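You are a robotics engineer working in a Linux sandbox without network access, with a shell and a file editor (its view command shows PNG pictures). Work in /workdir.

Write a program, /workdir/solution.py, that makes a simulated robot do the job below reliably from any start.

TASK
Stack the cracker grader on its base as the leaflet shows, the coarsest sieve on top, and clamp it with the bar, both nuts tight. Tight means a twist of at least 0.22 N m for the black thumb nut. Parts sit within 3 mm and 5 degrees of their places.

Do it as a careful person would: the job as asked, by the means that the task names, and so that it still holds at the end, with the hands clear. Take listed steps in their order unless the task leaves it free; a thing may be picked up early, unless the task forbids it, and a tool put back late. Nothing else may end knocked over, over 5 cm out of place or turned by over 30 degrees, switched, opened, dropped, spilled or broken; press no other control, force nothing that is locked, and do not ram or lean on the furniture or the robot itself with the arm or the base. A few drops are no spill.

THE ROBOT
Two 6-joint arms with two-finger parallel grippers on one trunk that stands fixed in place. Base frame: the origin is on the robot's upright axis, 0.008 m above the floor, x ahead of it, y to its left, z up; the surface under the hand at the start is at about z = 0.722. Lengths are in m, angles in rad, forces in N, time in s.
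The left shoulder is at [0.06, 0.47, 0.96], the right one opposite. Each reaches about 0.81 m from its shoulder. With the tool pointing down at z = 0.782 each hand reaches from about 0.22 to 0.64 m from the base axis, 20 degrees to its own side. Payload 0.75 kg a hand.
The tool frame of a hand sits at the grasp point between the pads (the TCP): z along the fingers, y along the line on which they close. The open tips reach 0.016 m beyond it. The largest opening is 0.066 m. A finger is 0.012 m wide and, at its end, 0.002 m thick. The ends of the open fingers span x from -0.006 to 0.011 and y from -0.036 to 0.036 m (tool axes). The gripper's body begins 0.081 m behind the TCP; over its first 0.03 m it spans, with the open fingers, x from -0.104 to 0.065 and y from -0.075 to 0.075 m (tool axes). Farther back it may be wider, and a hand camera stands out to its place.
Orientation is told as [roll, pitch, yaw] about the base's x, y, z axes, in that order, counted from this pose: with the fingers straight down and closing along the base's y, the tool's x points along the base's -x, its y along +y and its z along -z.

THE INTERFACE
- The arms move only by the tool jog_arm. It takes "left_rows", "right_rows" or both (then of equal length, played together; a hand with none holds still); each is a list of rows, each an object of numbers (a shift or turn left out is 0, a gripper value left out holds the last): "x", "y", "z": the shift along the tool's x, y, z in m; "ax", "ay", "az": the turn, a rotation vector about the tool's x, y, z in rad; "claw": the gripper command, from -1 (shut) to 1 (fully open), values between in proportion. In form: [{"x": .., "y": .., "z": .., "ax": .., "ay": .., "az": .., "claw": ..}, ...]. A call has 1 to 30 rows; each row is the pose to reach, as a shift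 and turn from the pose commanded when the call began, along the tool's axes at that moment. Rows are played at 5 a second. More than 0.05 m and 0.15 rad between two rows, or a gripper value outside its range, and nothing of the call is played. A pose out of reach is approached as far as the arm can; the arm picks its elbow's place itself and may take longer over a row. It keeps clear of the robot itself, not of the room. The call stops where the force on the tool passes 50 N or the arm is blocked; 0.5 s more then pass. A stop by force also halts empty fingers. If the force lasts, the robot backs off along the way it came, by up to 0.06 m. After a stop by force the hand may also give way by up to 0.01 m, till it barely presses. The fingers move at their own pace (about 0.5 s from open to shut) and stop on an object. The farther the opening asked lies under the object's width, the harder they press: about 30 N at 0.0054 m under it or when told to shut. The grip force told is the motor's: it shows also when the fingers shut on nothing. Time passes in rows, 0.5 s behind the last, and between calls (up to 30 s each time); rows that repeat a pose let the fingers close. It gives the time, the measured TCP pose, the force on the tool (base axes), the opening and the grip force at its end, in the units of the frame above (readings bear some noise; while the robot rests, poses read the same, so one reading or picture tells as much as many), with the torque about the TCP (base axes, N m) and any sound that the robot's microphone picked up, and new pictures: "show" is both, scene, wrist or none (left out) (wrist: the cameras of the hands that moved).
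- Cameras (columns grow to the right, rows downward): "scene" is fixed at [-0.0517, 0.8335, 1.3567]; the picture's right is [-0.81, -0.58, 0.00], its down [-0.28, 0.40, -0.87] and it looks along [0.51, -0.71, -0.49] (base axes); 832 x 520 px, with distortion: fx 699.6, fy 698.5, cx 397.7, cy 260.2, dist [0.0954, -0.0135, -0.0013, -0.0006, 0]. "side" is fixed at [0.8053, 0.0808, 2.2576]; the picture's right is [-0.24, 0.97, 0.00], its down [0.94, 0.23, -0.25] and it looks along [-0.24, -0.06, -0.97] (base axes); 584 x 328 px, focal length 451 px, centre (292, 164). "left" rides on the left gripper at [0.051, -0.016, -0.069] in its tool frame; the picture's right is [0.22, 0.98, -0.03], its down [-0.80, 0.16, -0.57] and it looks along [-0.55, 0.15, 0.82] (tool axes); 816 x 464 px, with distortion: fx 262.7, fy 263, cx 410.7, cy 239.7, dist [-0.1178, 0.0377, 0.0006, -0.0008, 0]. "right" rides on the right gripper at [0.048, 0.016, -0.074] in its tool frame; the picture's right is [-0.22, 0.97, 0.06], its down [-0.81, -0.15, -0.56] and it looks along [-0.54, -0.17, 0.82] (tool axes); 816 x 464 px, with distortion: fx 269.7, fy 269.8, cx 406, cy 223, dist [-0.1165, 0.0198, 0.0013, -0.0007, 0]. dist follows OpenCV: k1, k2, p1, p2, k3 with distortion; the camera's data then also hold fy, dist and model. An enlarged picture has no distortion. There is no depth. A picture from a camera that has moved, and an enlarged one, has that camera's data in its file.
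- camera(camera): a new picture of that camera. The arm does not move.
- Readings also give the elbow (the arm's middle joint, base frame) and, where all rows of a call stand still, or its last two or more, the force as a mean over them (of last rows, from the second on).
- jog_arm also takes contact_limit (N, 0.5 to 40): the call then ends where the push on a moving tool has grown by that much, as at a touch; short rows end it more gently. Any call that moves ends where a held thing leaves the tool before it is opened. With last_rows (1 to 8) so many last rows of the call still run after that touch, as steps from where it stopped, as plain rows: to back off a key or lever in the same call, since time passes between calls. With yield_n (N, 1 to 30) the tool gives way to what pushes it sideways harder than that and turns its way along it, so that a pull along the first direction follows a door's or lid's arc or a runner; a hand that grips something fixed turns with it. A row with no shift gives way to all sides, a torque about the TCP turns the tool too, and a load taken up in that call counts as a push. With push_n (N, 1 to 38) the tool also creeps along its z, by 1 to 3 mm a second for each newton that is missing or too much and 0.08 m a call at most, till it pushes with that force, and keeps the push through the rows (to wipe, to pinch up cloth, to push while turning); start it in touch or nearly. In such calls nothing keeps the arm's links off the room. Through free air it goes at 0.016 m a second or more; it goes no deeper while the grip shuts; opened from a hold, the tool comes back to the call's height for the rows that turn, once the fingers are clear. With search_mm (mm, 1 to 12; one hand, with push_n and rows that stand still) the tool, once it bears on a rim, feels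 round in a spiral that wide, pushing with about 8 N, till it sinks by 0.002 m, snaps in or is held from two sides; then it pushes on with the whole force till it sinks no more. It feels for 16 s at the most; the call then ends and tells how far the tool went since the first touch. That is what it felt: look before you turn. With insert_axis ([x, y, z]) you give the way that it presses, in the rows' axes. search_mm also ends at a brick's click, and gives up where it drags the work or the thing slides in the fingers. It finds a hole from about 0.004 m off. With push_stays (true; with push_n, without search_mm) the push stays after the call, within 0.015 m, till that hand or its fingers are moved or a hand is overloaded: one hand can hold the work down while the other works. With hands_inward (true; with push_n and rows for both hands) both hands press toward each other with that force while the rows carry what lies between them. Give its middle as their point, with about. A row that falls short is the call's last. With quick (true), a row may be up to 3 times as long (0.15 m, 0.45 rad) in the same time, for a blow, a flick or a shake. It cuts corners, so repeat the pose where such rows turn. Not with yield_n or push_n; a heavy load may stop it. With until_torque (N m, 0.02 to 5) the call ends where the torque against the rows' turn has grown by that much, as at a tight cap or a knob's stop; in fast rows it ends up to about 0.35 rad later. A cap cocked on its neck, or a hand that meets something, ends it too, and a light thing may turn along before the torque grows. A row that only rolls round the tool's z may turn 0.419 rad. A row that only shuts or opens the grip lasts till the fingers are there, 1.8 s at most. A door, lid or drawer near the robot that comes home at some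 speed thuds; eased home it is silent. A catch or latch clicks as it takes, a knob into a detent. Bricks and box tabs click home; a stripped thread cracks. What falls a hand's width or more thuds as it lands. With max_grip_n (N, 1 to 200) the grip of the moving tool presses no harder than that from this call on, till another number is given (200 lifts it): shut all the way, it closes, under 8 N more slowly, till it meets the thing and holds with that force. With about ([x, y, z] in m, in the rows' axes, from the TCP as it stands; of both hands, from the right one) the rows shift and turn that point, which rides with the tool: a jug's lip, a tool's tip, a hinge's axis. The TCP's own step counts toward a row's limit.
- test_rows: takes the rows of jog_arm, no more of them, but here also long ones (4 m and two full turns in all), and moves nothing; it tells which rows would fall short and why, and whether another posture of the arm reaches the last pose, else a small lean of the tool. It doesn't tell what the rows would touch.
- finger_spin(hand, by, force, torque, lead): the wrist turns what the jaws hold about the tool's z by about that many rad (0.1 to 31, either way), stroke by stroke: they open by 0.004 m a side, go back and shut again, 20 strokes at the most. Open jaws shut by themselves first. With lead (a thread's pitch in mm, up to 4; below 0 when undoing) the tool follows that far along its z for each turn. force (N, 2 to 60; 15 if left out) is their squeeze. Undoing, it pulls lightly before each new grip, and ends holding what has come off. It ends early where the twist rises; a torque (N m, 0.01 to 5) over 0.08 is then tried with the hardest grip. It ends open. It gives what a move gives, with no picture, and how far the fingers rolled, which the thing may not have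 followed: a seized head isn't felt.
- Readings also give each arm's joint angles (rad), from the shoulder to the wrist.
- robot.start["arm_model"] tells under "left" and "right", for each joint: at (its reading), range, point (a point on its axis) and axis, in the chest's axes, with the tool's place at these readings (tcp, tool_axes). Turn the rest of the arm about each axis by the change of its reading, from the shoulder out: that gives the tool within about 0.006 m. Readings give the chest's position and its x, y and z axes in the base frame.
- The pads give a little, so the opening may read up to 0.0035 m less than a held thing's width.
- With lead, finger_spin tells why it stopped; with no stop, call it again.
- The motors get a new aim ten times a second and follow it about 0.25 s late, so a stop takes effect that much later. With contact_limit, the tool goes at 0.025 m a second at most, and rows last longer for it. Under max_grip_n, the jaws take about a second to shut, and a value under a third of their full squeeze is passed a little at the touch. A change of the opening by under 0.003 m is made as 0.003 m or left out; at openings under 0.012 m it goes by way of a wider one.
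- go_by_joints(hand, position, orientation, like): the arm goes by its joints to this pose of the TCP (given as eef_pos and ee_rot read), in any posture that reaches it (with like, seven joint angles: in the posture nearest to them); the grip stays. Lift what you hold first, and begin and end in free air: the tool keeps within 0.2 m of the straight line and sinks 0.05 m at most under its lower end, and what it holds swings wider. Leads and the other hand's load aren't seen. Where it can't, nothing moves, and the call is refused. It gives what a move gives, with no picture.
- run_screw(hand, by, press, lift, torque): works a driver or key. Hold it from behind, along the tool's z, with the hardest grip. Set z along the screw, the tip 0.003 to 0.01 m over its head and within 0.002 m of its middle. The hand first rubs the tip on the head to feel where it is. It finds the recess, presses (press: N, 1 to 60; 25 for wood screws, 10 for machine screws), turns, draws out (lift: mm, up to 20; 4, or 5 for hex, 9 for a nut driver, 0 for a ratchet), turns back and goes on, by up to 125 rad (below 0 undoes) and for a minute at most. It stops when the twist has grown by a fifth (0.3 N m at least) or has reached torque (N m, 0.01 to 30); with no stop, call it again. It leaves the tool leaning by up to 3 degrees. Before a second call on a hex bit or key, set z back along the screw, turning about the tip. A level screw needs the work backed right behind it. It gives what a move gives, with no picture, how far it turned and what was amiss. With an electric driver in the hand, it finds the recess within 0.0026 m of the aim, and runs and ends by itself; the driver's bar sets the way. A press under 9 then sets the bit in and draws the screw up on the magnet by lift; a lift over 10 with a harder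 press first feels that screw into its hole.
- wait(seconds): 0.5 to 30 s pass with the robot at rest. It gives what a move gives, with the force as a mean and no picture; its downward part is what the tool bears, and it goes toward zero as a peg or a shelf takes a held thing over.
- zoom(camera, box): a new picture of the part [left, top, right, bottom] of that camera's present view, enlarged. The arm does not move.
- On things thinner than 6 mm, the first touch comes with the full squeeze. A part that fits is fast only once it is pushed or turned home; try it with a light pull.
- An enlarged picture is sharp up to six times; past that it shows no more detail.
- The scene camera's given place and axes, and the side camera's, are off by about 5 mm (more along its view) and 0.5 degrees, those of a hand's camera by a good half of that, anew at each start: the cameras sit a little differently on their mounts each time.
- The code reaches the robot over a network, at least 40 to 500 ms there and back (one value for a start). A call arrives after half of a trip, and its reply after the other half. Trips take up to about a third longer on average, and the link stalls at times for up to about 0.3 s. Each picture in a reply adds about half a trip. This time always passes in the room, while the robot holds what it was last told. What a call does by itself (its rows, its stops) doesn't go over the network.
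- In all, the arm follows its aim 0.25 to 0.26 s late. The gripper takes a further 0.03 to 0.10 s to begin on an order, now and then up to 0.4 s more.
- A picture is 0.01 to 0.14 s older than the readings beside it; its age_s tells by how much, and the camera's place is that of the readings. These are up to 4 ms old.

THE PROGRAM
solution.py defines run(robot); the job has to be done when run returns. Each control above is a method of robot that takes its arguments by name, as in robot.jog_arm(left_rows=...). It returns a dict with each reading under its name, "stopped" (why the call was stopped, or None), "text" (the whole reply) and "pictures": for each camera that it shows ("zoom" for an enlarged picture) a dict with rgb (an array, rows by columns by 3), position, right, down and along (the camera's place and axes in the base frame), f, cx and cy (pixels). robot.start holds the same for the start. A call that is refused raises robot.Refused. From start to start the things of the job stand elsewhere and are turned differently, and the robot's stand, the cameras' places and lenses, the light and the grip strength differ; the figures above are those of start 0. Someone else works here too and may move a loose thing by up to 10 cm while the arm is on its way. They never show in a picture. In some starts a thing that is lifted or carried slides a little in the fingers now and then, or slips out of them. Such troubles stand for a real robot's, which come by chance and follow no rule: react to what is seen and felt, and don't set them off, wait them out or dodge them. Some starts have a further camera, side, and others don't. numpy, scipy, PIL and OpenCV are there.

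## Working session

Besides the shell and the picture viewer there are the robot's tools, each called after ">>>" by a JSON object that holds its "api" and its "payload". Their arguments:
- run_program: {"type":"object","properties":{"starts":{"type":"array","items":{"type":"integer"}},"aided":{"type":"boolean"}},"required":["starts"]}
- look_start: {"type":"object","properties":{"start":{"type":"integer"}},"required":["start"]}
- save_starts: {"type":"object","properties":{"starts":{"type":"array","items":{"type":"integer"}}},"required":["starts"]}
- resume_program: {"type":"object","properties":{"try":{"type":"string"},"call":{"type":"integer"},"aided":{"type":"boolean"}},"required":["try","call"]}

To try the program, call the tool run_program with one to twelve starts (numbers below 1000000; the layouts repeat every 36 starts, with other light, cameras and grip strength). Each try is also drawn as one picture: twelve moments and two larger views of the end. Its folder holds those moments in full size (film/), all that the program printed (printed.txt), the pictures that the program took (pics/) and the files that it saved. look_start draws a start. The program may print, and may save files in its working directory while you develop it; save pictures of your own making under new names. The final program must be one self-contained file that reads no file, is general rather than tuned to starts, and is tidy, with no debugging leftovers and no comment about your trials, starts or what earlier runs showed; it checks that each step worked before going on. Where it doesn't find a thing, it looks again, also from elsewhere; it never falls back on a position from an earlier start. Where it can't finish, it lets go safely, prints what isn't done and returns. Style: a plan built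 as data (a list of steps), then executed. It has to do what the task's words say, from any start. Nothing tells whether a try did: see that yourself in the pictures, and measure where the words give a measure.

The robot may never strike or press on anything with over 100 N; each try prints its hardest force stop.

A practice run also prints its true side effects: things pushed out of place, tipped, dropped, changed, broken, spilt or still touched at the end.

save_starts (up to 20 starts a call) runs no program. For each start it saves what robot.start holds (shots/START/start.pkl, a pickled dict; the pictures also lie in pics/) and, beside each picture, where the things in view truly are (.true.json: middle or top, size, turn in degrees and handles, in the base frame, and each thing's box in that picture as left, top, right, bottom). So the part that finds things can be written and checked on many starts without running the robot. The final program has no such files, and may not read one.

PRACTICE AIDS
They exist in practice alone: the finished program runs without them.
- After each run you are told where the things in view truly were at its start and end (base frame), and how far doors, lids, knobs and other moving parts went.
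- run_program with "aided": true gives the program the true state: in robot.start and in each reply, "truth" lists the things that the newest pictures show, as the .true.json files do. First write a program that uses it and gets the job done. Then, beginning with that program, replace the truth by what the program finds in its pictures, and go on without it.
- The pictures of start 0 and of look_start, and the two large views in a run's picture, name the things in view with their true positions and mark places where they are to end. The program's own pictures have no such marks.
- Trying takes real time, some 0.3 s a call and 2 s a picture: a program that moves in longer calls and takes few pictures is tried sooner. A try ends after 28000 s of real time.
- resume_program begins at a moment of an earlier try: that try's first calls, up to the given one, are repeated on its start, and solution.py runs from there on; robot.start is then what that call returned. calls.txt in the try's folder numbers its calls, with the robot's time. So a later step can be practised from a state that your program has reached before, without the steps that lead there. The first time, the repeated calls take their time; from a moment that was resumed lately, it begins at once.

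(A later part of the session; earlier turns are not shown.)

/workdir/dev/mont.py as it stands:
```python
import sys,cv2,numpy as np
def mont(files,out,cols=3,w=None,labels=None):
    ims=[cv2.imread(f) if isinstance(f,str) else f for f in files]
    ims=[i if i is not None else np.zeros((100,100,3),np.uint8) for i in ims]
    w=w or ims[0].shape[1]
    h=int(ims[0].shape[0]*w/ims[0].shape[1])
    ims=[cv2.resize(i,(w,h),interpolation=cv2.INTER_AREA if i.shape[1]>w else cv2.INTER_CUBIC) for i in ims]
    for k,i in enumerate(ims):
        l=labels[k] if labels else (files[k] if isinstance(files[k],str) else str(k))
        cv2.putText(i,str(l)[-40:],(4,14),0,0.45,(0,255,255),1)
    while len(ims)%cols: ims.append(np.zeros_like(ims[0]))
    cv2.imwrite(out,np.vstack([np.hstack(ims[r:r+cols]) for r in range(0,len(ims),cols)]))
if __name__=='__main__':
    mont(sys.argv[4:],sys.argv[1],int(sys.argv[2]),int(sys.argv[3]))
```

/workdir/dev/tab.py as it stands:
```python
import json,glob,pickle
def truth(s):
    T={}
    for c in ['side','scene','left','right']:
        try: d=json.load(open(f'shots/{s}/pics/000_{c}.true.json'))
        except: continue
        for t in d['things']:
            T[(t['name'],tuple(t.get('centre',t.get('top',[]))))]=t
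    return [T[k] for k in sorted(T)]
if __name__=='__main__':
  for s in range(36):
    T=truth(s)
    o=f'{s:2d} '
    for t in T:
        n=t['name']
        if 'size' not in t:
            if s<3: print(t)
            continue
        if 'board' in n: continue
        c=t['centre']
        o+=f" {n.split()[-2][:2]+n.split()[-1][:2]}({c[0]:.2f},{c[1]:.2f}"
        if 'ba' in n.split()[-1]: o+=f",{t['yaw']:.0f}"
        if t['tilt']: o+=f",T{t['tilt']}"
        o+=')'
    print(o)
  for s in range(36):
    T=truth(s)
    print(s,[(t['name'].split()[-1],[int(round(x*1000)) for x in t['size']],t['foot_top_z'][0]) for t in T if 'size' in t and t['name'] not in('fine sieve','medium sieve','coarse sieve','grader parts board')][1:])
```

View /workdir/dev/m1.png

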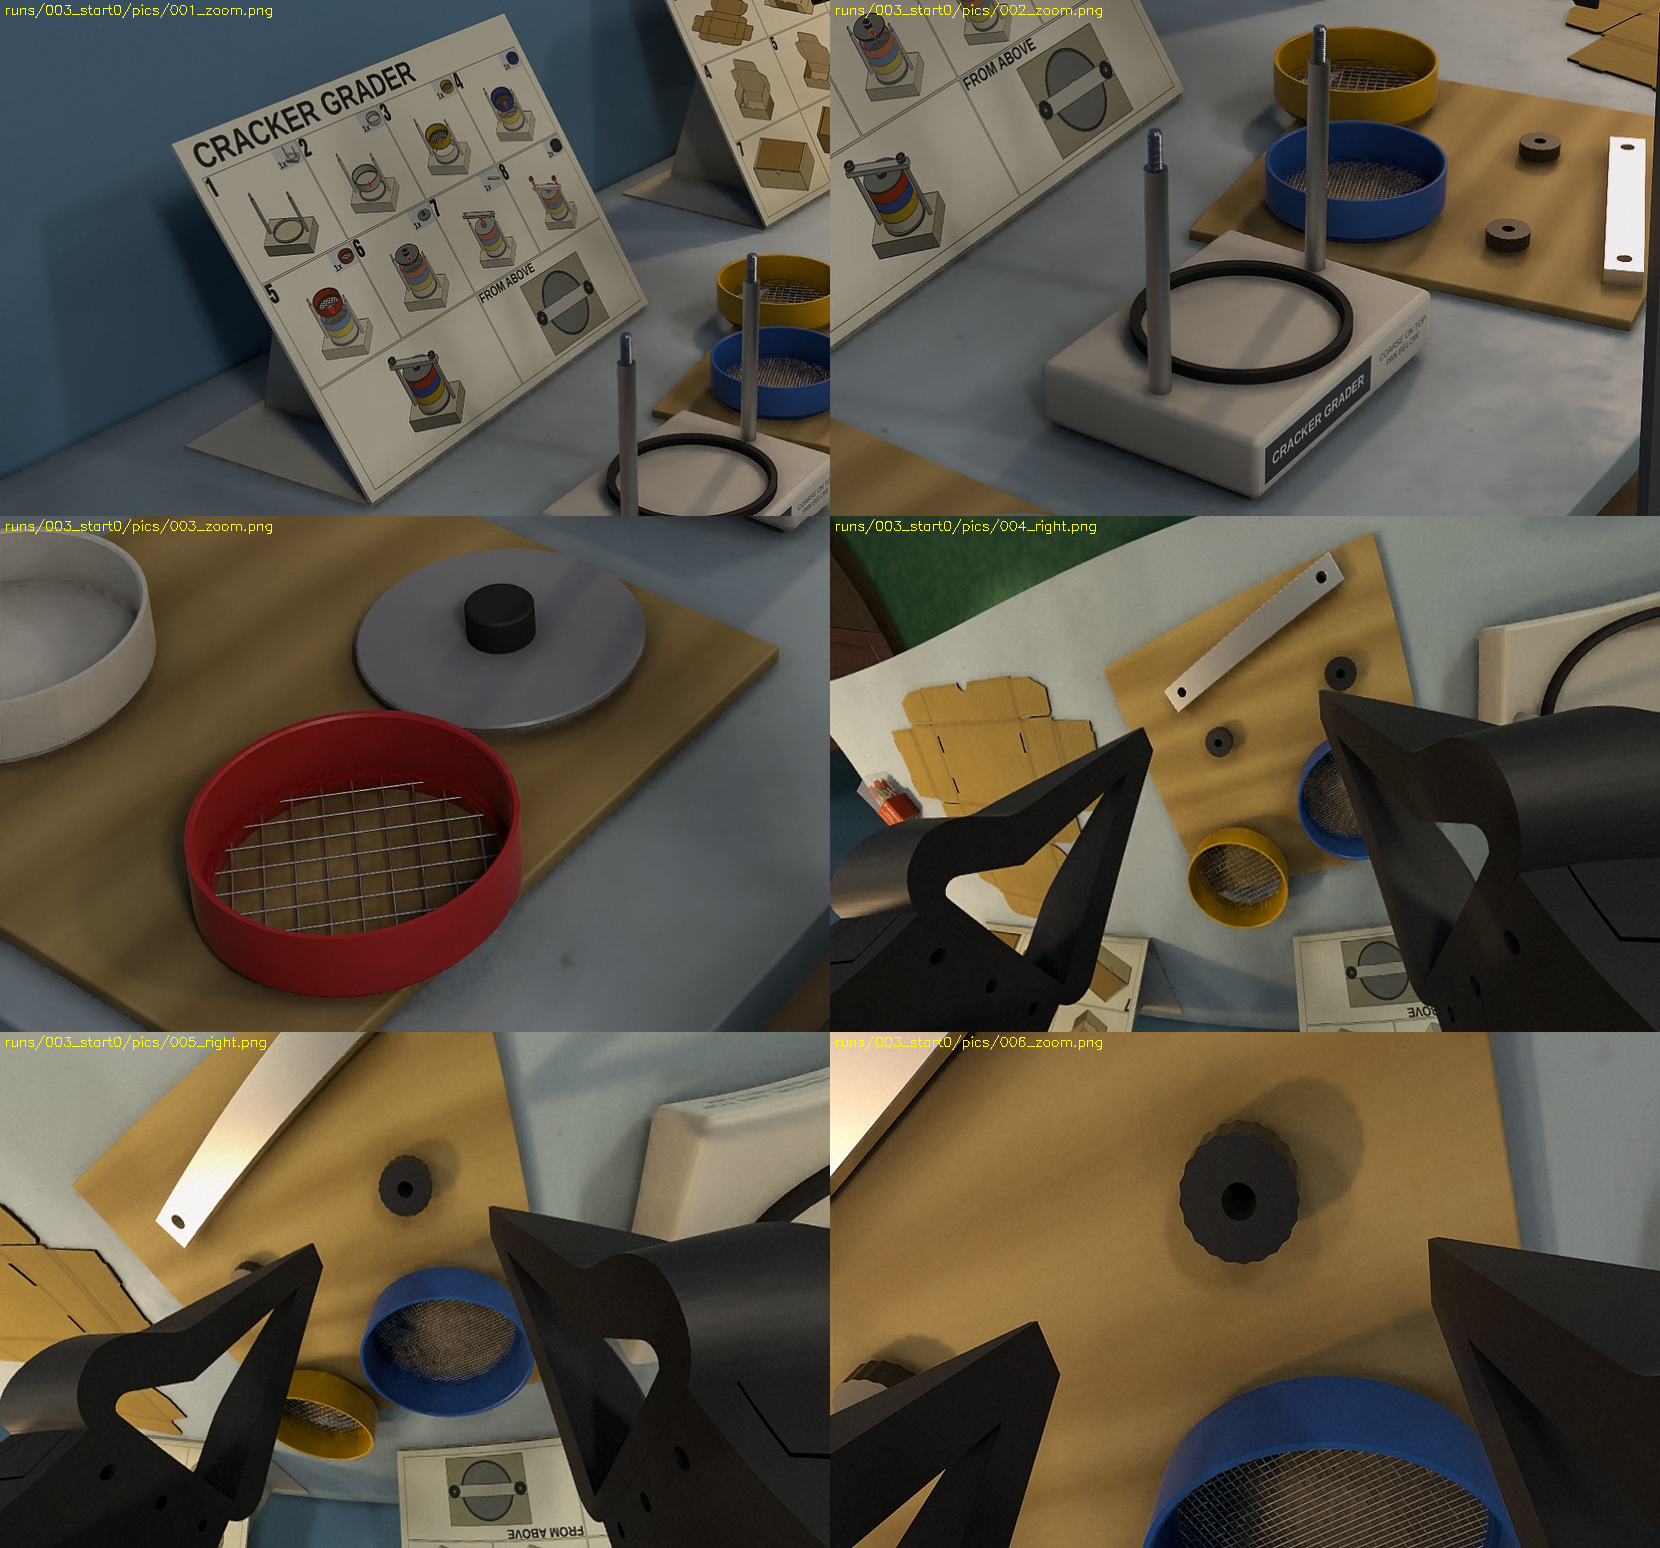

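>>> {"api": "save_starts", "payload": {"starts": [36,37,38,39,72,73,74,75,1000,1001,500000,500001]}}

```text
shots/36: start.pkl, pics/000_scene.true.json, pics/000_right.true.json, pics/000_left.true.json, pics/000_side.true.json
shots/37: start.pkl, pics/000_scene.true.json, pics/000_right.true.json, pics/000_left.true.json, pics/000_side.true.json
shots/38: start.pkl, pics/000_scene.true.json, pics/000_right.true.json, pics/000_left.true.json, pics/000_side.true.json
shots/39: start.pkl, pics/000_scene.true.json, pics/000_right.true.json, pics/000_left.true.json, pics/000_side.true.json
shots/72: start.pkl, pics/000_scene.true.json, pics/000_right.true.json, pics/000_left.true.json, pics/000_side.true.json
shots/73: start.pkl, pics/000_scene.true.json, pics/000_right.true.json, pics/000_left.true.json, pics/000_side.true.json
shots/74: start.pkl, pics/000_scene.true.json, pics/000_right.true.json, pics/000_left.true.json, pics/000_side.true.json
shots/75: start.pkl, pics/000_scene.true.json, pics/000_right.true.json, pics/000_left.true.json, pics/000_side.true.json
shots/1000: start.pkl, pics/000_scene.true.json, pics/000_right.true.json, pics/000_left.true.json, pics/000_side.true.json
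shots/1001: start.pkl, pics/000_scene.true.json, pics/000_right.true.json, pics/000_left.true.json, pics/000_side.true.json
shots/500000: start.pkl, pics/000_scene.true.json, pics/000_right.true.json, pics/000_left.true.json, pics/000_side.true.json
shots/500001: start.pkl, pics/000_scene.true.json, pics/000_right.true.json, pics/000_left.true.json, pics/000_side.true.json
```

```bash
cd /workdir; cat > dev/t2.py <<'E'
import pickle,numpy as np,sys
sys.path.insert(0,'dev')
from tab import truth
from scipy.spatial.transform import Rotation as Rot
np.set_printoptions(precision=3,suppress=True,linewidth=200)
R0=np.diag([-1.,1,-1])
for s in list(range(0,12))+[36,37,72,1000,500000]:
    st=pickle.load(open(f'shots/{s}/start.pkl','rb'))
    o=f'{s} {len(st["pictures"])} '
    for h in('left','right'):
        R=Rot.from_euler('xyz',st[h+'_ee_rot']).as_matrix()@R0; p=np.array(st[h+'_eef_pos']); c=st['pictures'][h]
        o+=f"{np.round(R.T@(c['position']-p)*1000)} {np.round(R.T@c['along'],2)} f{c['f']} | "
    c=st['pictures']['scene']
    print(o,np.round(c['position'],2),c['f'],st['chest position'][2],st['arm_model']['left']['point'][1])
for s in (0,36,72,1,37,73):
    print(s,[(t['name'][:9],t['centre'][:2],t['yaw']) for t in truth(s) if 'size' in t and 'board' not in t['name']],[t['size'] for t in truth(s) if t['name']=='grader base'])
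for s in range(36):
    b=[t for t in truth(s) if t['name']=='grader base'][0]
    c=np.array(b['centre'][:2]);a=np.radians(b['yaw']);u=np.array([np.cos(a),np.sin(a)])*0.085*b['size'][0]/0.2
    o=f'{s} '
    for sh in([.06,.47],[.06,-.47]):
        d=c-sh
        o+=f" D{np.linalg.norm(d):.2f} a{np.degrees(np.arccos(abs(d@u)/np.linalg.norm(d)/np.linalg.norm(u))):.0f} p {np.linalg.norm(d+u):.2f} {np.linalg.norm(d-u):.2f} |"
    print(o,end='\n' if s%2 else '    ')
E
python3 dev/t2.py
```

```text
0 4 [ 52. -16. -69.] [-0.55  0.15  0.82] f262.7 | [ 46.  17. -73.] [-0.54 -0.17  0.82] f269.7 |  [-0.05  0.83  1.36] 699.6 0.9602 [0.06, 0.47, 0.0]
1 4 [ 51. -15. -70.] [-0.64  0.1   0.76] f249.7 | [ 52.   9. -72.] [-0.55 -0.14  0.82] f245.3 |  [-0.12  1.32  1.26] 699.6 0.9601 [0.06, 0.47, 0.0]
2 4 [ 51. -19. -70.] [-0.53  0.13  0.83] f275.6 | [ 51.  20. -72.] [-0.63 -0.21  0.75] f269.9 |  [0.26 0.87 1.06] 720.8 0.9599 [0.06, 0.47, 0.0]
3 4 [ 52. -13. -69.] [-0.54  0.14  0.83] f269.1 | [ 53.  10. -73.] [-0.58 -0.22  0.78] f263.3 |  [0.78 0.86 1.  ] 685.8 0.9599 [0.06, 0.47, 0.0]
4 4 [ 50.  -9. -73.] [-0.55  0.12  0.83] f259.6 | [ 53.  17. -72.] [-0.53 -0.09  0.85] f253.2 |  [-0.01  1.18  1.44] 706.6 0.9601 [0.06, 0.47, 0.0]
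5 4 [ 50.  -6. -72.] [-0.63  0.1   0.77] f281.7 | [ 49.  18. -68.] [-0.51 -0.16  0.84] f299.4 |  [0.17 1.04 1.17] 661.7 0.96 [0.06, 0.47, 0.0]
6 4 [ 47. -11. -70.] [-0.58  0.13  0.81] f253.8 | [ 49.  12. -72.] [-0.56 -0.12  0.82] f307.5 |  [-0.06  1.35  1.2 ] 713.6 0.9601 [0.06, 0.47, 0.0]
7 4 [ 53.  -8. -69.] [-0.54  0.2   0.82] f295.4 | [ 47.   9. -72.] [-0.63 -0.11  0.77] f271.9 |  [0.51 1.32 1.03] 685.8 0.9601 [0.06, 0.47, 0.0]
8 4 [ 56. -17. -73.] [-0.54  0.12  0.83] f294.7 | [ 43.  16. -68.] [-0.64 -0.12  0.76] f273.7 |  [-0.59  1.08  1.31] 720.8 0.9599 [0.06, 0.47, 0.0]
9 4 [ 52.  -6. -72.] [-0.56  0.21  0.8 ] f272.3 | [ 47.  11. -69.] [-0.62 -0.12  0.77] f299.9 |  [-0.52  1.04  1.36] 699.6 0.96 [0.06, 0.47, 0.0]
10 4 [ 55. -14. -72.] [-0.57  0.19  0.8 ] f244.5 | [ 47.  19. -71.] [-0.63 -0.2   0.75] f245.7 |  [-0.7   0.48  1.35] 713.6 0.9601 [0.06, 0.47, 0.0]
11 4 [ 54.  -9. -71.] [-0.6   0.21  0.77] f262.6 | [ 48.  11. -71.] [-0.57 -0.12  0.81] f254.6 |  [-0.72  1.45  1.49] 699.6 0.96 [0.06, 0.47, 0.0]
36 4 [ 54. -17. -71.] [-0.52  0.1   0.85] f239.7 | [ 51.  19. -71.] [-0.61 -0.1   0.78] f286.7 |  [0.15 0.97 1.  ] 692.6 0.96 [0.06, 0.47, 0.0]
37 4 [ 50. -13. -71.] [-0.53  0.1   0.84] f272.9 | [ 47.   9. -71.] [-0.65 -0.12  0.75] f280.8 |  [-0.82  0.57  1.41] 699.6 0.96 [0.06, 0.47, 0.0]
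72 4 [ 47. -15. -72.] [-0.52  0.2   0.83] f293.6 | [ 45.  15. -69.] [-0.55 -0.08  0.83] f256.2 |  [0.64 0.95 1.08] 631.6 0.96 [0.06, 0.47, 0.0]
1000 4 [ 56. -11. -74.] [-0.57  0.1   0.81] f250.4 | [ 50.  20. -73.] [-0.52 -0.17  0.84] f242.7 |  [-0.03  0.92  1.39] 713.6 0.96 [0.06, 0.47, 0.0]
500000 4 [ 46. -16. -71.] [-0.57  0.16  0.81] f271.4 | [ 51.  12. -72.] [-0.56 -0.11  0.82] f286.3 |  [0.26 1.04 1.14] 672.0 0.96 [0.06, 0.47, 0.0]
0 [('black thu', [0.466, -0.213], 38.0), ('black thu', [0.509, -0.338], -80.0), ('clamp bar', [0.423, -0.293], 115.0), ('coarse si', [0.446, 0.375], -43.0), ('crumb pan', [0.645, 0.369], 26.0), ('fine siev', [0.576, -0.206], 24.0), ('grader ba', [0.515, 0.011], -88.0), ('grader li', [0.492, 0.241], 132.0), ('medium si', [0.663, -0.345], -64.0)] [[0.189, 0.142, 0.195]]
36 [('black thu', [0.466, -0.213], 38.0), ('black thu', [0.509, -0.338], -80.0), ('clamp bar', [0.423, -0.293], 115.0), ('coarse si', [0.446, 0.375], -43.0), ('crumb pan', [0.645, 0.369], 26.0), ('fine siev', [0.576, -0.206], 24.0), ('grader ba', [0.515, 0.011], -88.0), ('grader li', [0.492, 0.241], 132.0), ('medium si', [0.663, -0.345], -64.0)] [[0.189, 0.142, 0.195]]
72 [('black thu', [0.466, -0.213], 38.0), ('black thu', [0.509, -0.338], -80.0), ('clamp bar', [0.423, -0.293], 115.0), ('coarse si', [0.446, 0.375], -43.0), ('crumb pan', [0.645, 0.369], 26.0), ('fine siev', [0.576, -0.206], 24.0), ('grader ba', [0.515, 0.011], -88.0), ('grader li', [0.492, 0.241], 132.0), ('medium si', [0.663, -0.345], -64.0)] [[0.189, 0.142, 0.195]]
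1 [('black thu', [0.44, -0.222], 175.0), ('black thu', [0.499, -0.208], 95.0), ('clamp bar', [0.384, -0.177], 89.0), ('coarse si', [0.471, 0.294], 176.0), ('crumb pan', [0.678, 0.444], -178.0), ('fine siev', [0.615, -0.31], -11.0), ('grader ba', [0.441, 0.096], 91.0), ('grader li', [0.534, -0.111], -6.0), ('medium si', [0.439, 0.44], 63.0)] [[0.213, 0.16, 0.22]]
37 [('black thu', [0.44, -0.222], 175.0), ('black thu', [0.499, -0.208], 95.0), ('clamp bar', [0.384, -0.177], 89.0), ('coarse si', [0.471, 0.294], 176.0), ('crumb pan', [0.678, 0.444], -178.0), ('fine siev', [0.615, -0.31], -11.0), ('grader ba', [0.441, 0.096], 91.0), ('grader le', [0.792, 0.043], -95.0), ('grader li', [0.534, -0.111], -6.0), ('medium si', [0.439, 0.44], 63.0)] [[0.213, 0.16, 0.22]]
73 [('black thu', [0.44, -0.222], 175.0), ('black thu', [0.499, -0.208], 95.0), ('clamp bar', [0.384, -0.177], 89.0), ('coarse si', [0.471, 0.294], 176.0), ('crumb pan', [0.678, 0.444], -178.0), ('fine siev', [0.615, -0.31], -11.0), ('grader ba', [0.441, 0.096], 91.0), ('grader li', [0.534, -0.111], -6.0), ('medium si', [0.439, 0.44], 63.0)] [[0.213, 0.16, 0.22]]
0  D0.65 a43 p 0.71 0.59 | D0.66 a45 p 0.61 0.72 |    1  D0.53 a45 p 0.47 0.60 | D0.68 a35 p 0.76 0.61 |
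2  D0.68 a89 p 0.69 0.69 | D0.52 a11 p 0.44 0.61 |    3  D0.65 a57 p 0.69 0.61 | D0.48 a56 p 0.53 0.44 |
4  D0.69 a73 p 0.72 0.67 | D0.61 a15 p 0.54 0.70 |    5  D0.54 a24 p 0.62 0.47 | D0.75 a64 p 0.72 0.79 |
6  D0.54 a37 p 0.62 0.47 | D0.66 a40 p 0.60 0.73 |    7  D0.67 a43 p 0.61 0.73 | D0.64 a45 p 0.70 0.58 |
8  D0.60 a29 p 0.67 0.53 | D0.62 a50 p 0.57 0.67 |    9  D0.61 a30 p 0.54 0.68 | D0.66 a54 p 0.71 0.62 |
10  D0.67 a68 p 0.70 0.64 | D0.59 a16 p 0.52 0.67 |    11  D0.65 a61 p 0.61 0.70 | D0.66 a28 p 0.74 0.58 |
12  D0.50 a54 p 0.56 0.45 | D0.63 a57 p 0.69 0.59 |    13  D0.52 a46 p 0.46 0.57 | D0.65 a61 p 0.61 0.69 |
14  D0.37 a26 p 0.30 0.45 | D0.89 a60 p 0.85 0.94 |    15  D0.52 a42 p 0.59 0.46 | D0.80 a47 p 0.86 0.74 |
16  D0.66 a53 p 0.71 0.61 | D0.65 a35 p 0.59 0.72 |    17  D0.44 a36 p 0.51 0.37 | D0.77 a62 p 0.81 0.73 |
18  D0.61 a50 p 0.56 0.67 | D0.67 a36 p 0.74 0.61 |    19  D0.51 a13 p 0.60 0.42 | D0.71 a87 p 0.72 0.71 |
20  D0.66 a66 p 0.64 0.70 | D0.65 a23 p 0.72 0.58 |    21  D0.60 a76 p 0.59 0.63 | D0.56 a33 p 0.49 0.63 |
22  D0.50 a48 p 0.57 0.45 | D0.63 a64 p 0.67 0.59 |    23  D0.60 a48 p 0.54 0.66 | D0.75 a44 p 0.82 0.69 |
24  D0.53 a33 p 0.46 0.60 | D0.72 a63 p 0.69 0.77 |    25  D0.62 a29 p 0.54 0.69 | D0.62 a51 p 0.68 0.57 |
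26  D0.64 a31 p 0.71 0.57 | D0.57 a46 p 0.51 0.62 |    27  D0.67 a4 p 0.75 0.59 | D0.68 a84 p 0.69 0.67 |
28  D0.55 a44 p 0.62 0.50 | D0.77 a47 p 0.71 0.83 |    29  D0.52 a32 p 0.45 0.59 | D0.58 a30 p 0.66 0.51 |
30  D0.54 a49 p 0.60 0.49 | D0.69 a50 p 0.74 0.64 |    31  D0.51 a82 p 0.51 0.53 | D0.68 a21 p 0.61 0.75 |
32  D0.50 a36 p 0.43 0.57 | D0.67 a71 p 0.64 0.70 |    33  D0.56 a39 p 0.49 0.63 | D0.61 a34 p 0.68 0.53 |
34  D0.54 a87 p 0.55 0.54 | D0.73 a8 p 0.81 0.64 |    35  D0.55 a41 p 0.62 0.49 | D0.64 a35 p 0.57 0.71 |
```

```bash
cd /workdir; cat > dev/kin.py <<'E'
import numpy as np
from scipy.spatial.transform import Rotation as Rot
DOWN=np.diag([-1.,1,-1])
def rot(v): return Rot.from_rotvec(v).as_matrix()
def rotvec(R): return Rot.from_matrix(R).as_rotvec()
def frame(R=None,p=(0,0,0)):
    T=np.eye(4)
    if R is not None: T[:3,:3]=R
    T[:3,3]=p
    return T
def inv(T): return frame(T[:3,:3].T,-T[:3,:3].T@T[:3,3])
def apply(T,P): return np.asarray(P)@T[:3,:3].T+T[:3,3]
def unit(v):
    v=np.asarray(v,float); return v/np.linalg.norm(v,axis=-1,keepdims=True)
def read_pose(r,h): return frame(Rot.from_euler('xyz',r[h+'_ee_rot']).as_matrix()@DOWN,r[h+'_eef_pos'])
def cam_pose(c):
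    U,_,V=np.linalg.svd(np.array([c['right'],c['down'],c['along']]).T)
    return frame(U@V,c['position'])
J=[0,1,3,4,5,6]
class Kin:
    def __init__(s,start,h):
        m=start['arm_model'][h]; C=frame(np.array(start['chest axes']).T,start['chest position'])
        s.at=np.array(m['at'])[J]; s.range=np.array(m['range'])[J]
        s.pt=apply(C,np.array(m['point'])[J]); s.ax=unit(np.array(m['axis'])[J]@C[:3,:3].T)
        U,_,V=np.linalg.svd(np.array(m['tool_axes']).T)
        s.T0=C@frame(U@V,m['tcp'])
        s.sh=s.pt[1]
    def fk(s,q,full=False):
        T=np.eye(4); P=[];A=[];Ts=[]
        for p,a,d in zip(s.pt,s.ax,q-s.at):
            P.append(apply(T,p));A.append(T[:3,:3]@a)
            R=rot(a*d); T=T@frame(R,p-R@p); Ts.append(T)
        if full: return T@s.T0,np.array(P),np.array(A),Ts
        return T@s.T0
    def jac(s,q):
        T,P,A,_=s.fk(q,True)
        return np.vstack([np.cross(A,T[:3,3]-P).T,A.T])
    def ik(s,T,q):
        q=np.array(q,float)
        for i in range(40):
            F=s.fk(q); e=np.r_[T[:3,3]-F[:3,3],rotvec(T[:3,:3]@F[:3,:3].T)]
            if np.abs(e).max()<1e-5: break
            Jm=s.jac(q); d=Jm.T@np.linalg.solve(Jm@Jm.T+1e-5*np.eye(6),e)
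            q+=d*min(1,0.3/np.abs(d).max())
        ok=np.abs(e).max()<1e-4 and (q>s.range[:,0]+.05).all() and (q<s.range[:,1]-.05).all() and q[2]>0.45
        return q,ok
def tool(p,yaw=0,lean=0,az=0):
    "lean: fingers point towards azimuth az"
    return frame(rot(np.array([np.sin(az),-np.cos(az),0])*lean)@rot([0,0,yaw])@DOWN,p)
class Bot:
    def __init__(s,robot):
        s.robot=robot; s.r=robot.start; s.log=[]
        s.cmd={h:read_pose(s.r,h) for h in('left','right')}
        s.kin={h:Kin(s.r,h) for h in s.cmd} if 'arm_model' in s.r else None
    def q(s,h): return np.array(s.r[h+'_joint angles'])[J]
    def pose(s,h): return read_pose(s.r,h)
    def move(s,h,T,step=0.03,turn=0.12,claw=None,hold=0,**kw):
        D=inv(s.cmd[h])@T; v=np.r_[D[:3,3],rotvec(D[:3,:3])]
        n=int(max(np.linalg.norm(v[:3])/step,np.linalg.norm(v[3:])/turn))+1
        if n+hold>30:
            s.move(h,s.cmd[h]@frame(rot(v[3:]/2),v[:3]/2),step,turn,claw,**{k:x for k,x in kw.items() if k!='show'})
            if s.r['stopped']: return s.r
            return s.move(h,T,step,turn,claw,hold,**kw)
        rows=[dict(zip(['x','y','z','ax','ay','az'],map(float,v*min(1,(i+1)/n)))) for i in range(n+hold)]
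        if claw is not None:
            for r in rows: r['claw']=claw
        s.r=s.robot.jog_arm(**{h+'_rows':rows},**kw); s.cmd[h]=T
        s.log.append((h,T,s.r))
        return s.r
    def err(s,h):
        P=s.pose(h);T=s.cmd[h]
        return np.round((P[:3,3]-T[:3,3])*1000,1),np.round(np.degrees(rotvec(P[:3,:3]@T[:3,:3].T)),2)
E
cat > solution.py <<'E'
import sys,pickle; sys.path.insert(0,'/workdir/dev')
from kin import *
def run(robot):
    b=Bot(robot); rng=np.random.default_rng(1); data=[]
    for h,sg in(('right',-1),('left',1)):
        o='left' if h=='right' else 'right'
        b.move(o,tool([0.35,-sg*0.4,1.05]))
        k=b.kin[h]; n=0
        while n<26:
            p=np.array([rng.uniform(.3,.58),sg*rng.uniform(-.05,.45),rng.uniform(.97,1.04)])
            az=np.arctan2(p[1]-k.sh[1],p[0]-k.sh[0])
            T=tool(p,rng.uniform(-1.5,1.5)+az,rng.uniform(-0.3,0.5),az+rng.uniform(-1,1))
            if not k.ik(T,b.q(h))[1]: continue
            n+=1
            r=b.move(h,T,hold=3,show='wrist',claw=-1 if n>20 else 1)
            print(h,n,b.err(h),r['stopped'],r[h+'_force'],r[h+'_torque'],np.round((k.fk(b.q(h))-b.pose(h))[:3,3]*1000,1))
            data.append((h,T,r))
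        b.move(h,tool([0.35,sg*0.4,1.05]))
    pickle.dump((robot.start,data),open('data.pkl','wb'))
E
```

```text
(no output)
```

>>> {"api": "run_program", "payload": {"starts": [0,9], "aided": true}}

```text
start 0: the program ran to its end; ended at 197 s after 56 calls; force stops 0; side effects: none; picture: runs/005_start0/film.png
truly, at the start (base frame, m): grader base middle [0.515, 0.011, 0.819], turned -88.0 degrees; crumb pan middle [0.645, 0.369, 0.746], turned 26.0 degrees; medium sieve middle [0.663, -0.345, 0.746], turned -64.0 degrees; fine sieve middle [0.576, -0.206, 0.746], turned 24.0 degrees; coarse sieve middle [0.446, 0.375, 0.746], turned -43.0 degrees; grader lid middle [0.492, 0.241, 0.742], turned 132.0 degrees; clamp bar middle [0.423, -0.293, 0.735], turned 115.0 degrees; black thumb nut middle [0.466, -0.213, 0.735], turned 38.0 degrees; black thumb nut middle [0.509, -0.338, 0.735], turned -80.0 degrees; grader parts board middle [0.531, -0.286, 0.725], turned -79.0 degrees
truly, at the end (base frame, m): grader base middle [0.515, 0.011, 0.819], turned -88.0 degrees; crumb pan middle [0.645, 0.369, 0.746], turned 26.0 degrees; medium sieve middle [0.663, -0.345, 0.746], turned -64.0 degrees; fine sieve middle [0.576, -0.206, 0.746], turned 24.0 degrees; coarse sieve middle [0.446, 0.375, 0.746], turned -43.0 degrees; grader lid middle [0.492, 0.241, 0.742], turned 132.0 degrees; clamp bar middle [0.423, -0.293, 0.735], turned 115.0 degrees; black thumb nut middle [0.466, -0.213, 0.735], turned 38.0 degrees; black thumb nut middle [0.509, -0.338, 0.735], turned -80.0 degrees; brown mailer left front ear middle [0.423, -0.58, 0.723], turned to -0.0 degrees (shut 90.0, open 0.0); grader parts board middle [0.544, 0.318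, 0.725], turned -90.0 degrees; brown mailer left inner wall middle [0.518, -0.531, 0.723], turned to 0.0 degrees (shut 90.0, open 0.0); grader parts board middle [0.531, -0.286, 0.725], turned -79.0 degrees; brown mailer left wall top middle [0.514, -0.56, 0.723], turned to 0.0 degrees (shut 90.0, open 0.0); brown mailer left outer wall middle [0.51, -0.589, 0.723], turned to 0.0 degrees (shut 90.0, open 0.0); brown mailer front wall middle [0.406, -0.701, 0.723], turned to 0.0 degrees (shut 90.0, open 0.0)
truly, parts that move: brown mailer left inner wall turns from 90 (shut) to 0 (open) degrees: 0 at the start, 0 to 0 on the way, 0 at the end; brown mailer left wall top turns from 90 (shut) to 0 (open) degrees: 0 at the start, 0 to 0 on the way, 0 at the end; brown mailer left front ear turns from 90 (shut) to 0 (open) degrees: -0 at the start, -0 to -0 on the way, -0 at the end; brown mailer left outer wall turns from 90 (shut) to 0 (open) degrees: 0 at the start, 0 to 0 on the way, 0 at the end; brown mailer left back ear turns from 90 (shut) to 0 (open) degrees: 0 at the start, 0 to 0 on the way, 0 at the end; brown mailer front wall turns from 90 (shut) to 0 (open) degrees: 0 at the start, 0 to 0 on the way, 0 at the end
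0.55, 0.9 , 0.34])) None [11.9, -13.2, 2.2] [0.31, 0.17, -0.01] [0.  0.3 0.1]
left 8 (array([-2.3, -0.9,  0.3]), array([-0.89,  0.31,  0.11])) None [-24.5, 8.4, -7.5] [-0.06, -0.37, 0.11] [-0.5  0.  -0.2]
left 9 (array([  1.2,  -0.9, -10.3]), array([-0.23,  1.36,  0.05])) None [15.1, -8.5, -0.6] [-0.21, -0.11, -0.11] [-0.3 -0.5  0.8]
left 10 (array([-2.4, -0.3,  0.8]), array([-0.75,  0.25,  0.18])) None [-20.3, 5.5, -6.4] [-0.17, -0.34, 0.1] [ 0.3 -0.  -0. ]
left 11 (array([-2.5, -1.7, -1.7]), array([-1.2 ,  0.48, -0.47])) None [-17.5, 2.2, -5.5] [-0.04, -0.34, -0.06] [-0.3  0.2 -0.3]
left 12 (array([ 1.8,  0.3, -7.1]), array([0.31, 1.36, 0.54])) None [11.1, -7.5, 1.9] [0.27, 0.2, -0.02] [-0.3 -0.5 -0.3]
left 13 (array([-1. ,  1.5,  2.8]), array([-0.56,  0.15, -0.06])) None [-18.6, 20.1, -10.0] [-0.3, -0.17, -0.06] [ 0.3  0.6 -0.3]
left 14 (array([2. , 2.6, 2.8]), array([-0.08, -0.09,  0.49])) None [-14.4, 18.7, -5.8] [-0.19, -0.29, 0.19] [ 0.1 -0.2  1.2]
left 15 (array([ 1.7, -3. , -7.7]), array([-0.16,  0.87, -0.29])) None [12.9, -9.5, 2.4] [-0.27, -0.24, 0.02] [-0.1  0.4 -0.3]
left 16 (array([-1.4,  3. ,  2.7]), array([-0.27,  0.16,  0.11])) None [-11.5, 16.7, -5.7] [-0.18, -0.03, -0.04] [-0.3 -0.6  0.5]
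left 17 (array([ 0.9, -1.1, -4. ]), array([-0.62,  0.88, -0.38])) None [13.5, -5.3, 2.6] [0.06, 0.02, -0.08] [ 0.  -0.1  0.2]
left 18 (array([-1.1,  2.8,  2. ]), array([-0.55,  0.15,  0.3 ])) None [-11.0, 9.9, -5.7] [-0.16, -0.32, 0.08] [-0.3 -0.2  0.4]
left 19 (array([-1.8,  1.6,  2.3]), array([-0.89, -0.06,  0.12])) None [-10.5, 11.9, -7.8] [-0.34, -0.2, -0.05] [-0.1  0.2  0.5]
left 20 (array([-1.2,  1.5,  3.1]), array([-0.32, -0.41,  0.38])) None [-14.9, 15.0, -8.6] [-0.18, -0.29, 0.06] [ 0.   0.3 -0.3]
left 21 (array([-3.5, -1.4, -1. ]), array([-0.92,  0.28, -0.53])) None [-15.5, 5.4, -5.3] [-0.04, -0.17, -0.12] [0.5 0.2 0.7]
left 22 (array([-1.4,  3.3,  1.8]), array([-0.82, -0.18,  0.23])) None [-10.5, 12.2, -5.4] [-0.21, -0.32, 0.05] [-0.4 -0.5  0.2]
left 23 (array([-4.1,  0.4,  0.6]), array([-0.61,  0.61, -0.47])) None [-13.7, 7.2, -4.2] [0.17, 0.11, -0.08] [0.4 0.2 0.3]
left 24 (array([-2.5,  2.5,  1.2]), array([-0.64,  0.53,  0.44])) None [-16.2, 13.5, -3.5] [0.13, 0.28, 0.2] [-0.1 -0.2 -0.1]
left 25 (array([  1.4,   2. , -16.2]), array([1.13, 1.5 , 0.41])) None [-1.7, 2.5, -9.3] [-0.15, -0.3, 0.08] [ 0.2  0.4 -0.1]
left 26 (array([  3.5,  -0.2, -10. ]), array([ 0.94,  0.92, -0.03])) None [14.7, -14.8, 5.1] [0.31, 0.13, -0.15] [ 0.1 -0.3  0.7]

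start 9: the program ran to its end; ended at 194 s after 56 calls; force stops 0; side effects: none; picture: runs/005_start9/film.png
truly, at the start (base frame, m): grader base middle [0.483, 0.036, 0.83], turned 104.0 degrees; crumb pan middle [0.44, 0.417, 0.757], turned -36.0 degrees; medium sieve middle [0.618, 0.439, 0.757], turned -152.0 degrees; fine sieve middle [0.745, -0.306, 0.757], turned 19.0 degrees; coarse sieve middle [0.466, 0.27, 0.757], turned -162.0 degrees; grader lid middle [0.639, -0.149, 0.753], turned -16.0 degrees; clamp bar middle [0.508, -0.264, 0.746], turned -83.0 degrees; black thumb nut middle [0.464, -0.123, 0.747], turned -114.0 degrees; black thumb nut middle [0.567, -0.293, 0.747], turned 44.0 degrees; grader parts board middle [0.525, 0.347, 0.737], turned -80.0 degrees
truly, at the end (base frame, m): grader base middle [0.483, 0.036, 0.83], turned 104.0 degrees; crumb pan middle [0.44, 0.417, 0.757], turned -36.0 degrees; medium sieve middle [0.618, 0.439, 0.757], turned -152.0 degrees; fine sieve middle [0.745, -0.306, 0.757], turned 19.0 degrees; coarse sieve middle [0.466, 0.27, 0.757], turned -162.0 degrees; grader lid middle [0.639, -0.149, 0.753], turned -16.0 degrees; clamp bar middle [0.508, -0.264, 0.746], turned -83.0 degrees; black thumb nut middle [0.464, -0.123, 0.747], turned -114.0 degrees; black thumb nut middle [0.567, -0.293, 0.747], turned 44.0 degrees; grader parts board middle [0.525, 0.347, 0.737], turned -80.0 degrees; brown mailer left inner wall middle [0.515, -0.522, 0.734], turned to 0.0 degrees (shut 90.0, open 0.0); brown mailer left wall top middle [0.525, -0.55, 0.734], turned to 0.0 degrees (shut 90.0, open 0.0); brown mailer left front ear middle [0.455, -0.61, 0.734], turned to -0.0 degrees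 (shut 90.0, open 0.0); brown mailer left outer wall middle [0.535, -0.578, 0.734], turned to 0.0 degrees (shut 90.0, open 0.0); grader parts board middle [0.589, -0.233, 0.737], turned -82.0 degrees; brown mailer left back ear middle [0.618, -0.551, 0.734], turned to 0.0 degrees (shut 90.0, open 0.0)
truly, parts that move: brown mailer left inner wall turns from 90 (shut) to 0 (open) degrees: 0 at the start, 0 to 0 on the way, 0 at the end; brown mailer left wall top turns from 90 (shut) to 0 (open) degrees: 0 at the start, 0 to 0 on the way, 0 at the end; brown mailer left outer wall turns from 90 (shut) to 0 (open) degrees: 0 at the start, 0 to 0 on the way, 0 at the end; brown mailer left front ear turns from 90 (shut) to 0 (open) degrees: -0 at the start, -0 to -0 on the way, -0 at the end; brown mailer left back ear turns from 90 (shut) to 0 (open) degrees: 0 at the start, 0 to 0 on the way, 0 at the end; brown mailer left lid wing turns from 90 (shut) to 0 (open) degrees: 0 at the start, 0 to 0 on the way, 0 at the end
rray([1.21, 0.66, 0.26])) None [10.9, -12.7, 3.0] [0.35, 0.18, 0.01] [-0.2 -0.7 -0.6]
left 8 (array([-1.6,  0.4,  1.7]), array([-0.21,  0.2 , -0.02])) None [-23.7, 8.3, -7.5] [-0.07, -0.37, 0.06] [-0.1 -0.3  0.2]
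left 9 (array([ 2. , -1.3, -9.5]), array([ 0.05,  0.92, -0.07])) None [14.8, -9.1, 0.2] [-0.27, -0.25, -0.12] [ 0.3 -0.2  0.1]
left 10 (array([-2. , -1.1,  1.7]), array([-0.6 ,  0.1 ,  0.23])) None [-18.5, 5.1, -5.9] [-0.15, -0.28, 0.1] [-0.   0.   0.1]
left 11 (array([-1. , -2.6,  0.5]), array([-0.88,  0.07, -0.5 ])) None [-17.6, 3.0, -5.3] [-0.18, -0.32, -0.09] [-0.  -0.4 -0.5]
left 12 (array([ 1.8,  0.8, -5.6]), array([0.85, 1.02, 0.31])) None [8.3, -6.0, -0.4] [0.3, 0.21, 0.01] [-0.1 -0.4  0.2]
left 13 (array([-0.1,  1.5,  1.8]), array([-0.23,  0.17, -0.05])) None [-18.5, 19.7, -8.4] [-0.31, -0.2, -0.02] [-0.2 -0.3  0.6]
left 14 (array([2. , 3.4, 0.2]), array([ 0.22, -0.36,  0.33])) None [-12.0, 17.0, -6.1] [-0.15, -0.26, 0.15] [-0.5 -0.4  0.1]
left 15 (array([ 0.9, -3.5, -6. ]), array([ 0.26,  0.56, -0.32])) None [12.2, -10.1, 2.4] [-0.29, -0.24, -0.01] [-0.4 -0.1 -0.1]
left 16 (array([-0.5,  1.6,  1.9]), array([-0.06, -0.18,  0.07])) None [-10.1, 14.8, -6.9] [-0.3, -0.13, -0.08] [0.2 0.3 0.1]
left 17 (array([ 1.9, -1.2, -3.2]), array([-0.  ,  0.78, -0.47])) None [11.0, -6.5, 1.4] [0.09, -0.04, -0.03] [-0.3  0.1 -0.5]
left 18 (array([-2.2,  1.9,  1.8]), array([-0.12, -0.15,  0.41])) None [-7.3, 7.7, -4.1] [-0.02, -0.02, 0.02] [ 0.   0.1 -0.6]
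left 19 (array([-0.9,  3.5,  2.6]), array([-0.26, -0.33,  0.11])) None [-8.3, 11.0, -6.7] [-0.31, -0.19, -0.05] [-0.  -0.  -0.6]
left 20 (array([-0.9,  0.3,  1.5]), array([-0.09, -0.48, -0.05])) None [-13.2, 12.8, -6.3] [-0.16, -0.32, 0.08] [ 0.2  0.1 -0.3]
left 21 (array([-2.3, -0.3,  0.3]), array([-0.75,  0.25, -0.48])) None [-12.3, 3.8, -2.7] [-0.08, 0.04, -0.01] [-0.2 -0.6 -0.1]
left 22 (array([0.1, 2.7, 0.9]), array([-0.14, -0.35,  0.07])) None [-9.5, 10.8, -5.2] [-0.12, -0.23, 0.01] [-0.2 -0.4  0.3]
left 23 (array([-1.3, -0.9, -0.6]), array([ 0.07,  0.28, -0.43])) None [-1.3, 0.9, -0.8] [0.23, 0.24, -0.06] [-0.2  0.3 -0.1]
left 24 (array([-0.4,  2.3,  1.5]), array([-0.24,  0.13,  0.31])) None [-8.6, 6.9, -0.9] [0.18, 0.28, 0.16] [-0.3 -0.9  0.8]
left 25 (array([  3. ,   1.4, -15.9]), array([0.96, 1.18, 0.34])) None [-1.9, 1.3, -8.3] [-0.07, -0.35, 0.08] [ 0.4 -0.1 -0.2]
left 26 (array([  3.7,  -0.7, -10.9]), array([ 1.15,  0.66, -0.04])) None [12.8, -13.6, 3.1] [0.23, 0.21, -0.11] [-0.3 -0.2  0.8]
```

```bash
cd /workdir; cat > dev/t3.py <<'E'
import pickle,sys; sys.path.insert(0,'dev')
from kin import *
np.set_printoptions(precision=2,suppress=True,linewidth=200)
for run in('005_start0','005_start9'):
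  st,data=pickle.load(open(f'runs/{run}/data.pkl','rb'))
  for hh in('right','left'):
    k=Kin(st,hh); prev=None; E=[];TA=[]
    for h,T,r in data:
        if h!=hh: continue
        q=np.array(r[h+'_joint angles'])[J]; qc,_=k.ik(T,q)
        tau=k.jac(q).T@np.r_[r[h+'_force'],r[h+'_torque']]
        if prev is not None and run=='005_start0' and hh=='right': print(np.round(q-prev,2),np.round((q-qc)*1000),tau)
        prev=q;E.append(q-qc);TA.append(tau)
    E=np.array(E);TA=np.array(TA)
    print(run,hh,'min',E.min(0)*1000,'max',E.max(0)*1000,'kp',[round(np.polyfit(E[:,j],TA[:,j],1)[0],1) for j in range(6)])
E
python3 dev/t3.py;  P=runs/005_start0/pics; python3 dev/mont.py dev/m1.png 3 600 $P/00[2-7]_right.png $P/02[2-7]_right.png
```

```text
[ 0.47  0.41 -0.69  0.02 -0.08  2.76] [-4. -8.  4. 10. -1. -2.] [ 0.1   2.27  5.88 -0.04  4.22 -0.01]
[-0.24 -0.38  0.67  0.01  0.23 -1.29] [-3. 26. -7. 14. -3. -3.] [-0.11 -0.09 -4.55  0.17 -3.4  -0.  ]
[ 0.54  0.27 -0.55  0.03  0.02  0.52] [-3. -5. -5. -1.  5.  1.] [ 0.03  1.75  4.89 -0.08  3.16 -0.05]
[-0.17 -0.49  0.78  0.09 -0.37  0.55] [ 4. 20. -7. -2.  6. -2.] [-0.07  0.5  -3.56  0.23 -2.27 -0.03]
[-0.29 -0.02 -0.04 -0.23  0.32 -1.99] [-3. 16. -3. 10. -5. -5.] [ 0.63  0.16 -4.08  0.35 -2.8   0.02]
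[ 0.61  0.52 -0.73  0.04 -0.32 -0.25] [ -0. -11.   8.  -5.   1.   8.] [-0.27  1.95  5.53  0.03  3.7   0.05]
[ 0.04  0.31 -0.49 -0.14  0.25  0.44] [-2. -4. -2.  2.  1. -8.] [-0.89  2.99  5.79  0.14  5.18 -0.03]
[-0.49 -0.59  0.92  0.18  0.2  -0.78] [-0. 24. -9.  7.  0. -3.] [ 0.26  0.36 -3.91  0.26 -3.35  0.05]
[-0.35  0.08 -0.08 -0.2  -0.44  2.28] [-2. -8.  7. 17. -1. -9.] [-0.22  0.84  3.67  0.26  2.44 -0.02]
[ 0.43 -0.4   0.56  0.14 -0.13 -1.51] [-2. 15. -2. -0. -6.  7.] [-0.3   0.1  -3.82 -0.24 -2.84  0.01]
[-0.24  0.7  -1.09 -0.03  0.49  1.13] [-2. -7.  2.  8. -0. -7.] [0.25 2.58 5.85 0.24 4.13 0.01]
[-0.18 -0.34  0.58  0.07 -0.16 -0.08] [-0. 28. -4. 11.  3. -1.] [ 0.46 -0.08 -4.57  0.14 -3.   -0.03]
[ 0.75  0.35 -0.49 -0.    0.21  0.15] [ -2. -14.   8.  -2.  -3.   1.] [-0.41  1.69  5.12 -0.18  3.55  0.03]
[-0.8   0.01 -0.11  0.16 -0.04 -1.38] [-1. -7.  5. 10.  5.  1.] [ 0.54  1.11  3.51 -0.12  2.82  0.02]
[ 0.32  0.1  -0.01 -0.06  0.11  0.82] [ -4. -10.   9.   2.  -7.  -6.] [ 0.05  2.26  5.69 -0.24  4.16 -0.01]
[-0.16 -0.52  0.78 -0.16 -0.43 -0.75] [-2. 24. -6. 11.  7. -4.] [ 0.63  0.38 -4.33  0.25 -2.94  0.04]
[ 0.47  0.13 -0.21  0.08  0.13 -0.28] [ -2. -10.   4.  -2.   1.   2.] [-0.33  0.89  4.4  -0.17  2.58  0.02]
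[-0.44  0.04 -0.12  0.02  0.08  1.58] [ -0.  -7.   2.  10.  -1. -10.] [ 0.24  1.09  4.6   0.06  2.73 -0.01]
[-0.27 -0.62  0.71 -0.07 -0.27 -0.09] [ -9.  15.  -4.  17.   6. -11.] [ 0.28  0.1  -3.75  0.08 -2.12  0.03]
[ 0.65  0.35 -0.16 -0.28 -0.4  -0.16] [ -2. -17.   9.   4.   5.   2.] [-1.    0.03  3.47  0.18  2.51  0.07]
[-0.38  0.02 -0.1   0.33  0.47 -0.16] [ -1. -13.   8.   9.  -6.  -9.] [-0.01  0.23  3.37 -0.11  1.82 -0.04]
[ 0.55  0.18 -0.33  0.08 -0.16  0.13] [ -4. -13.   9.  -0.   5.  -1.] [ 0.03  1.21  4.48 -0.26  2.95 -0.06]
[-0.57  0.07 -0.12 -0.26  0.09  0.45] [ -2. -10.   6.  16.  -1. -11.] [-0.38  1.79  5.    0.3   2.83  0.  ]
[-0.26 -0.68  0.79  0.22  0.04 -1.6 ] [-11.   9.   2.  18.  -7. -15.] [ 0.13  0.08 -3.26  0.12 -2.65  0.02]
[ 0.98  0.96 -1.29 -0.18  0.55  0.68] [ -1. -12.  12.   0.  -9.   1.] [-0.79  2.71  5.75  0.13  3.98 -0.03]
005_start0 right min [-11.02 -16.9   -8.98  -4.88  -8.74 -14.55] max [ 3.73 28.24 12.28 18.3   6.88  7.53] kp [np.float64(-19.7), np.float64(-37.8), np.float64(514.0), np.float64(13.1), np.float64(-16.2), np.float64(0.9)]
005_start0 left min [ -8.05 -20.23 -10.09  -2.94 -13.45 -20.83] max [ 0.26 26.03 22.58 19.6   8.31  8.36] kp [np.float64(35.1), np.float64(-35.0), np.float64(429.8), np.float64(19.3), np.float64(-220.3), np.float64(4.3)]
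005_start9 right min [-18.59 -18.91  -7.83  -2.02  -8.93 -20.33] max [ 1.01 22.32 22.09 23.62 12.2   3.93] kp [np.float64(-4.4), np.float64(-61.7), np.float64(349.7), np.float64(17.5), np.float64(109.2), np.float64(-1.5)]
005_start9 left min [ -6.67 -15.31 -14.08  -6.34 -11.03 -13.27] max [ 5.56 28.05 14.78 15.65 11.98  6.41] kp [np.float64(9.4), np.float64(-29.3), np.float64(347.0), np.float64(25.0), np.float64(-86.7), np.float64(3.4)]
```

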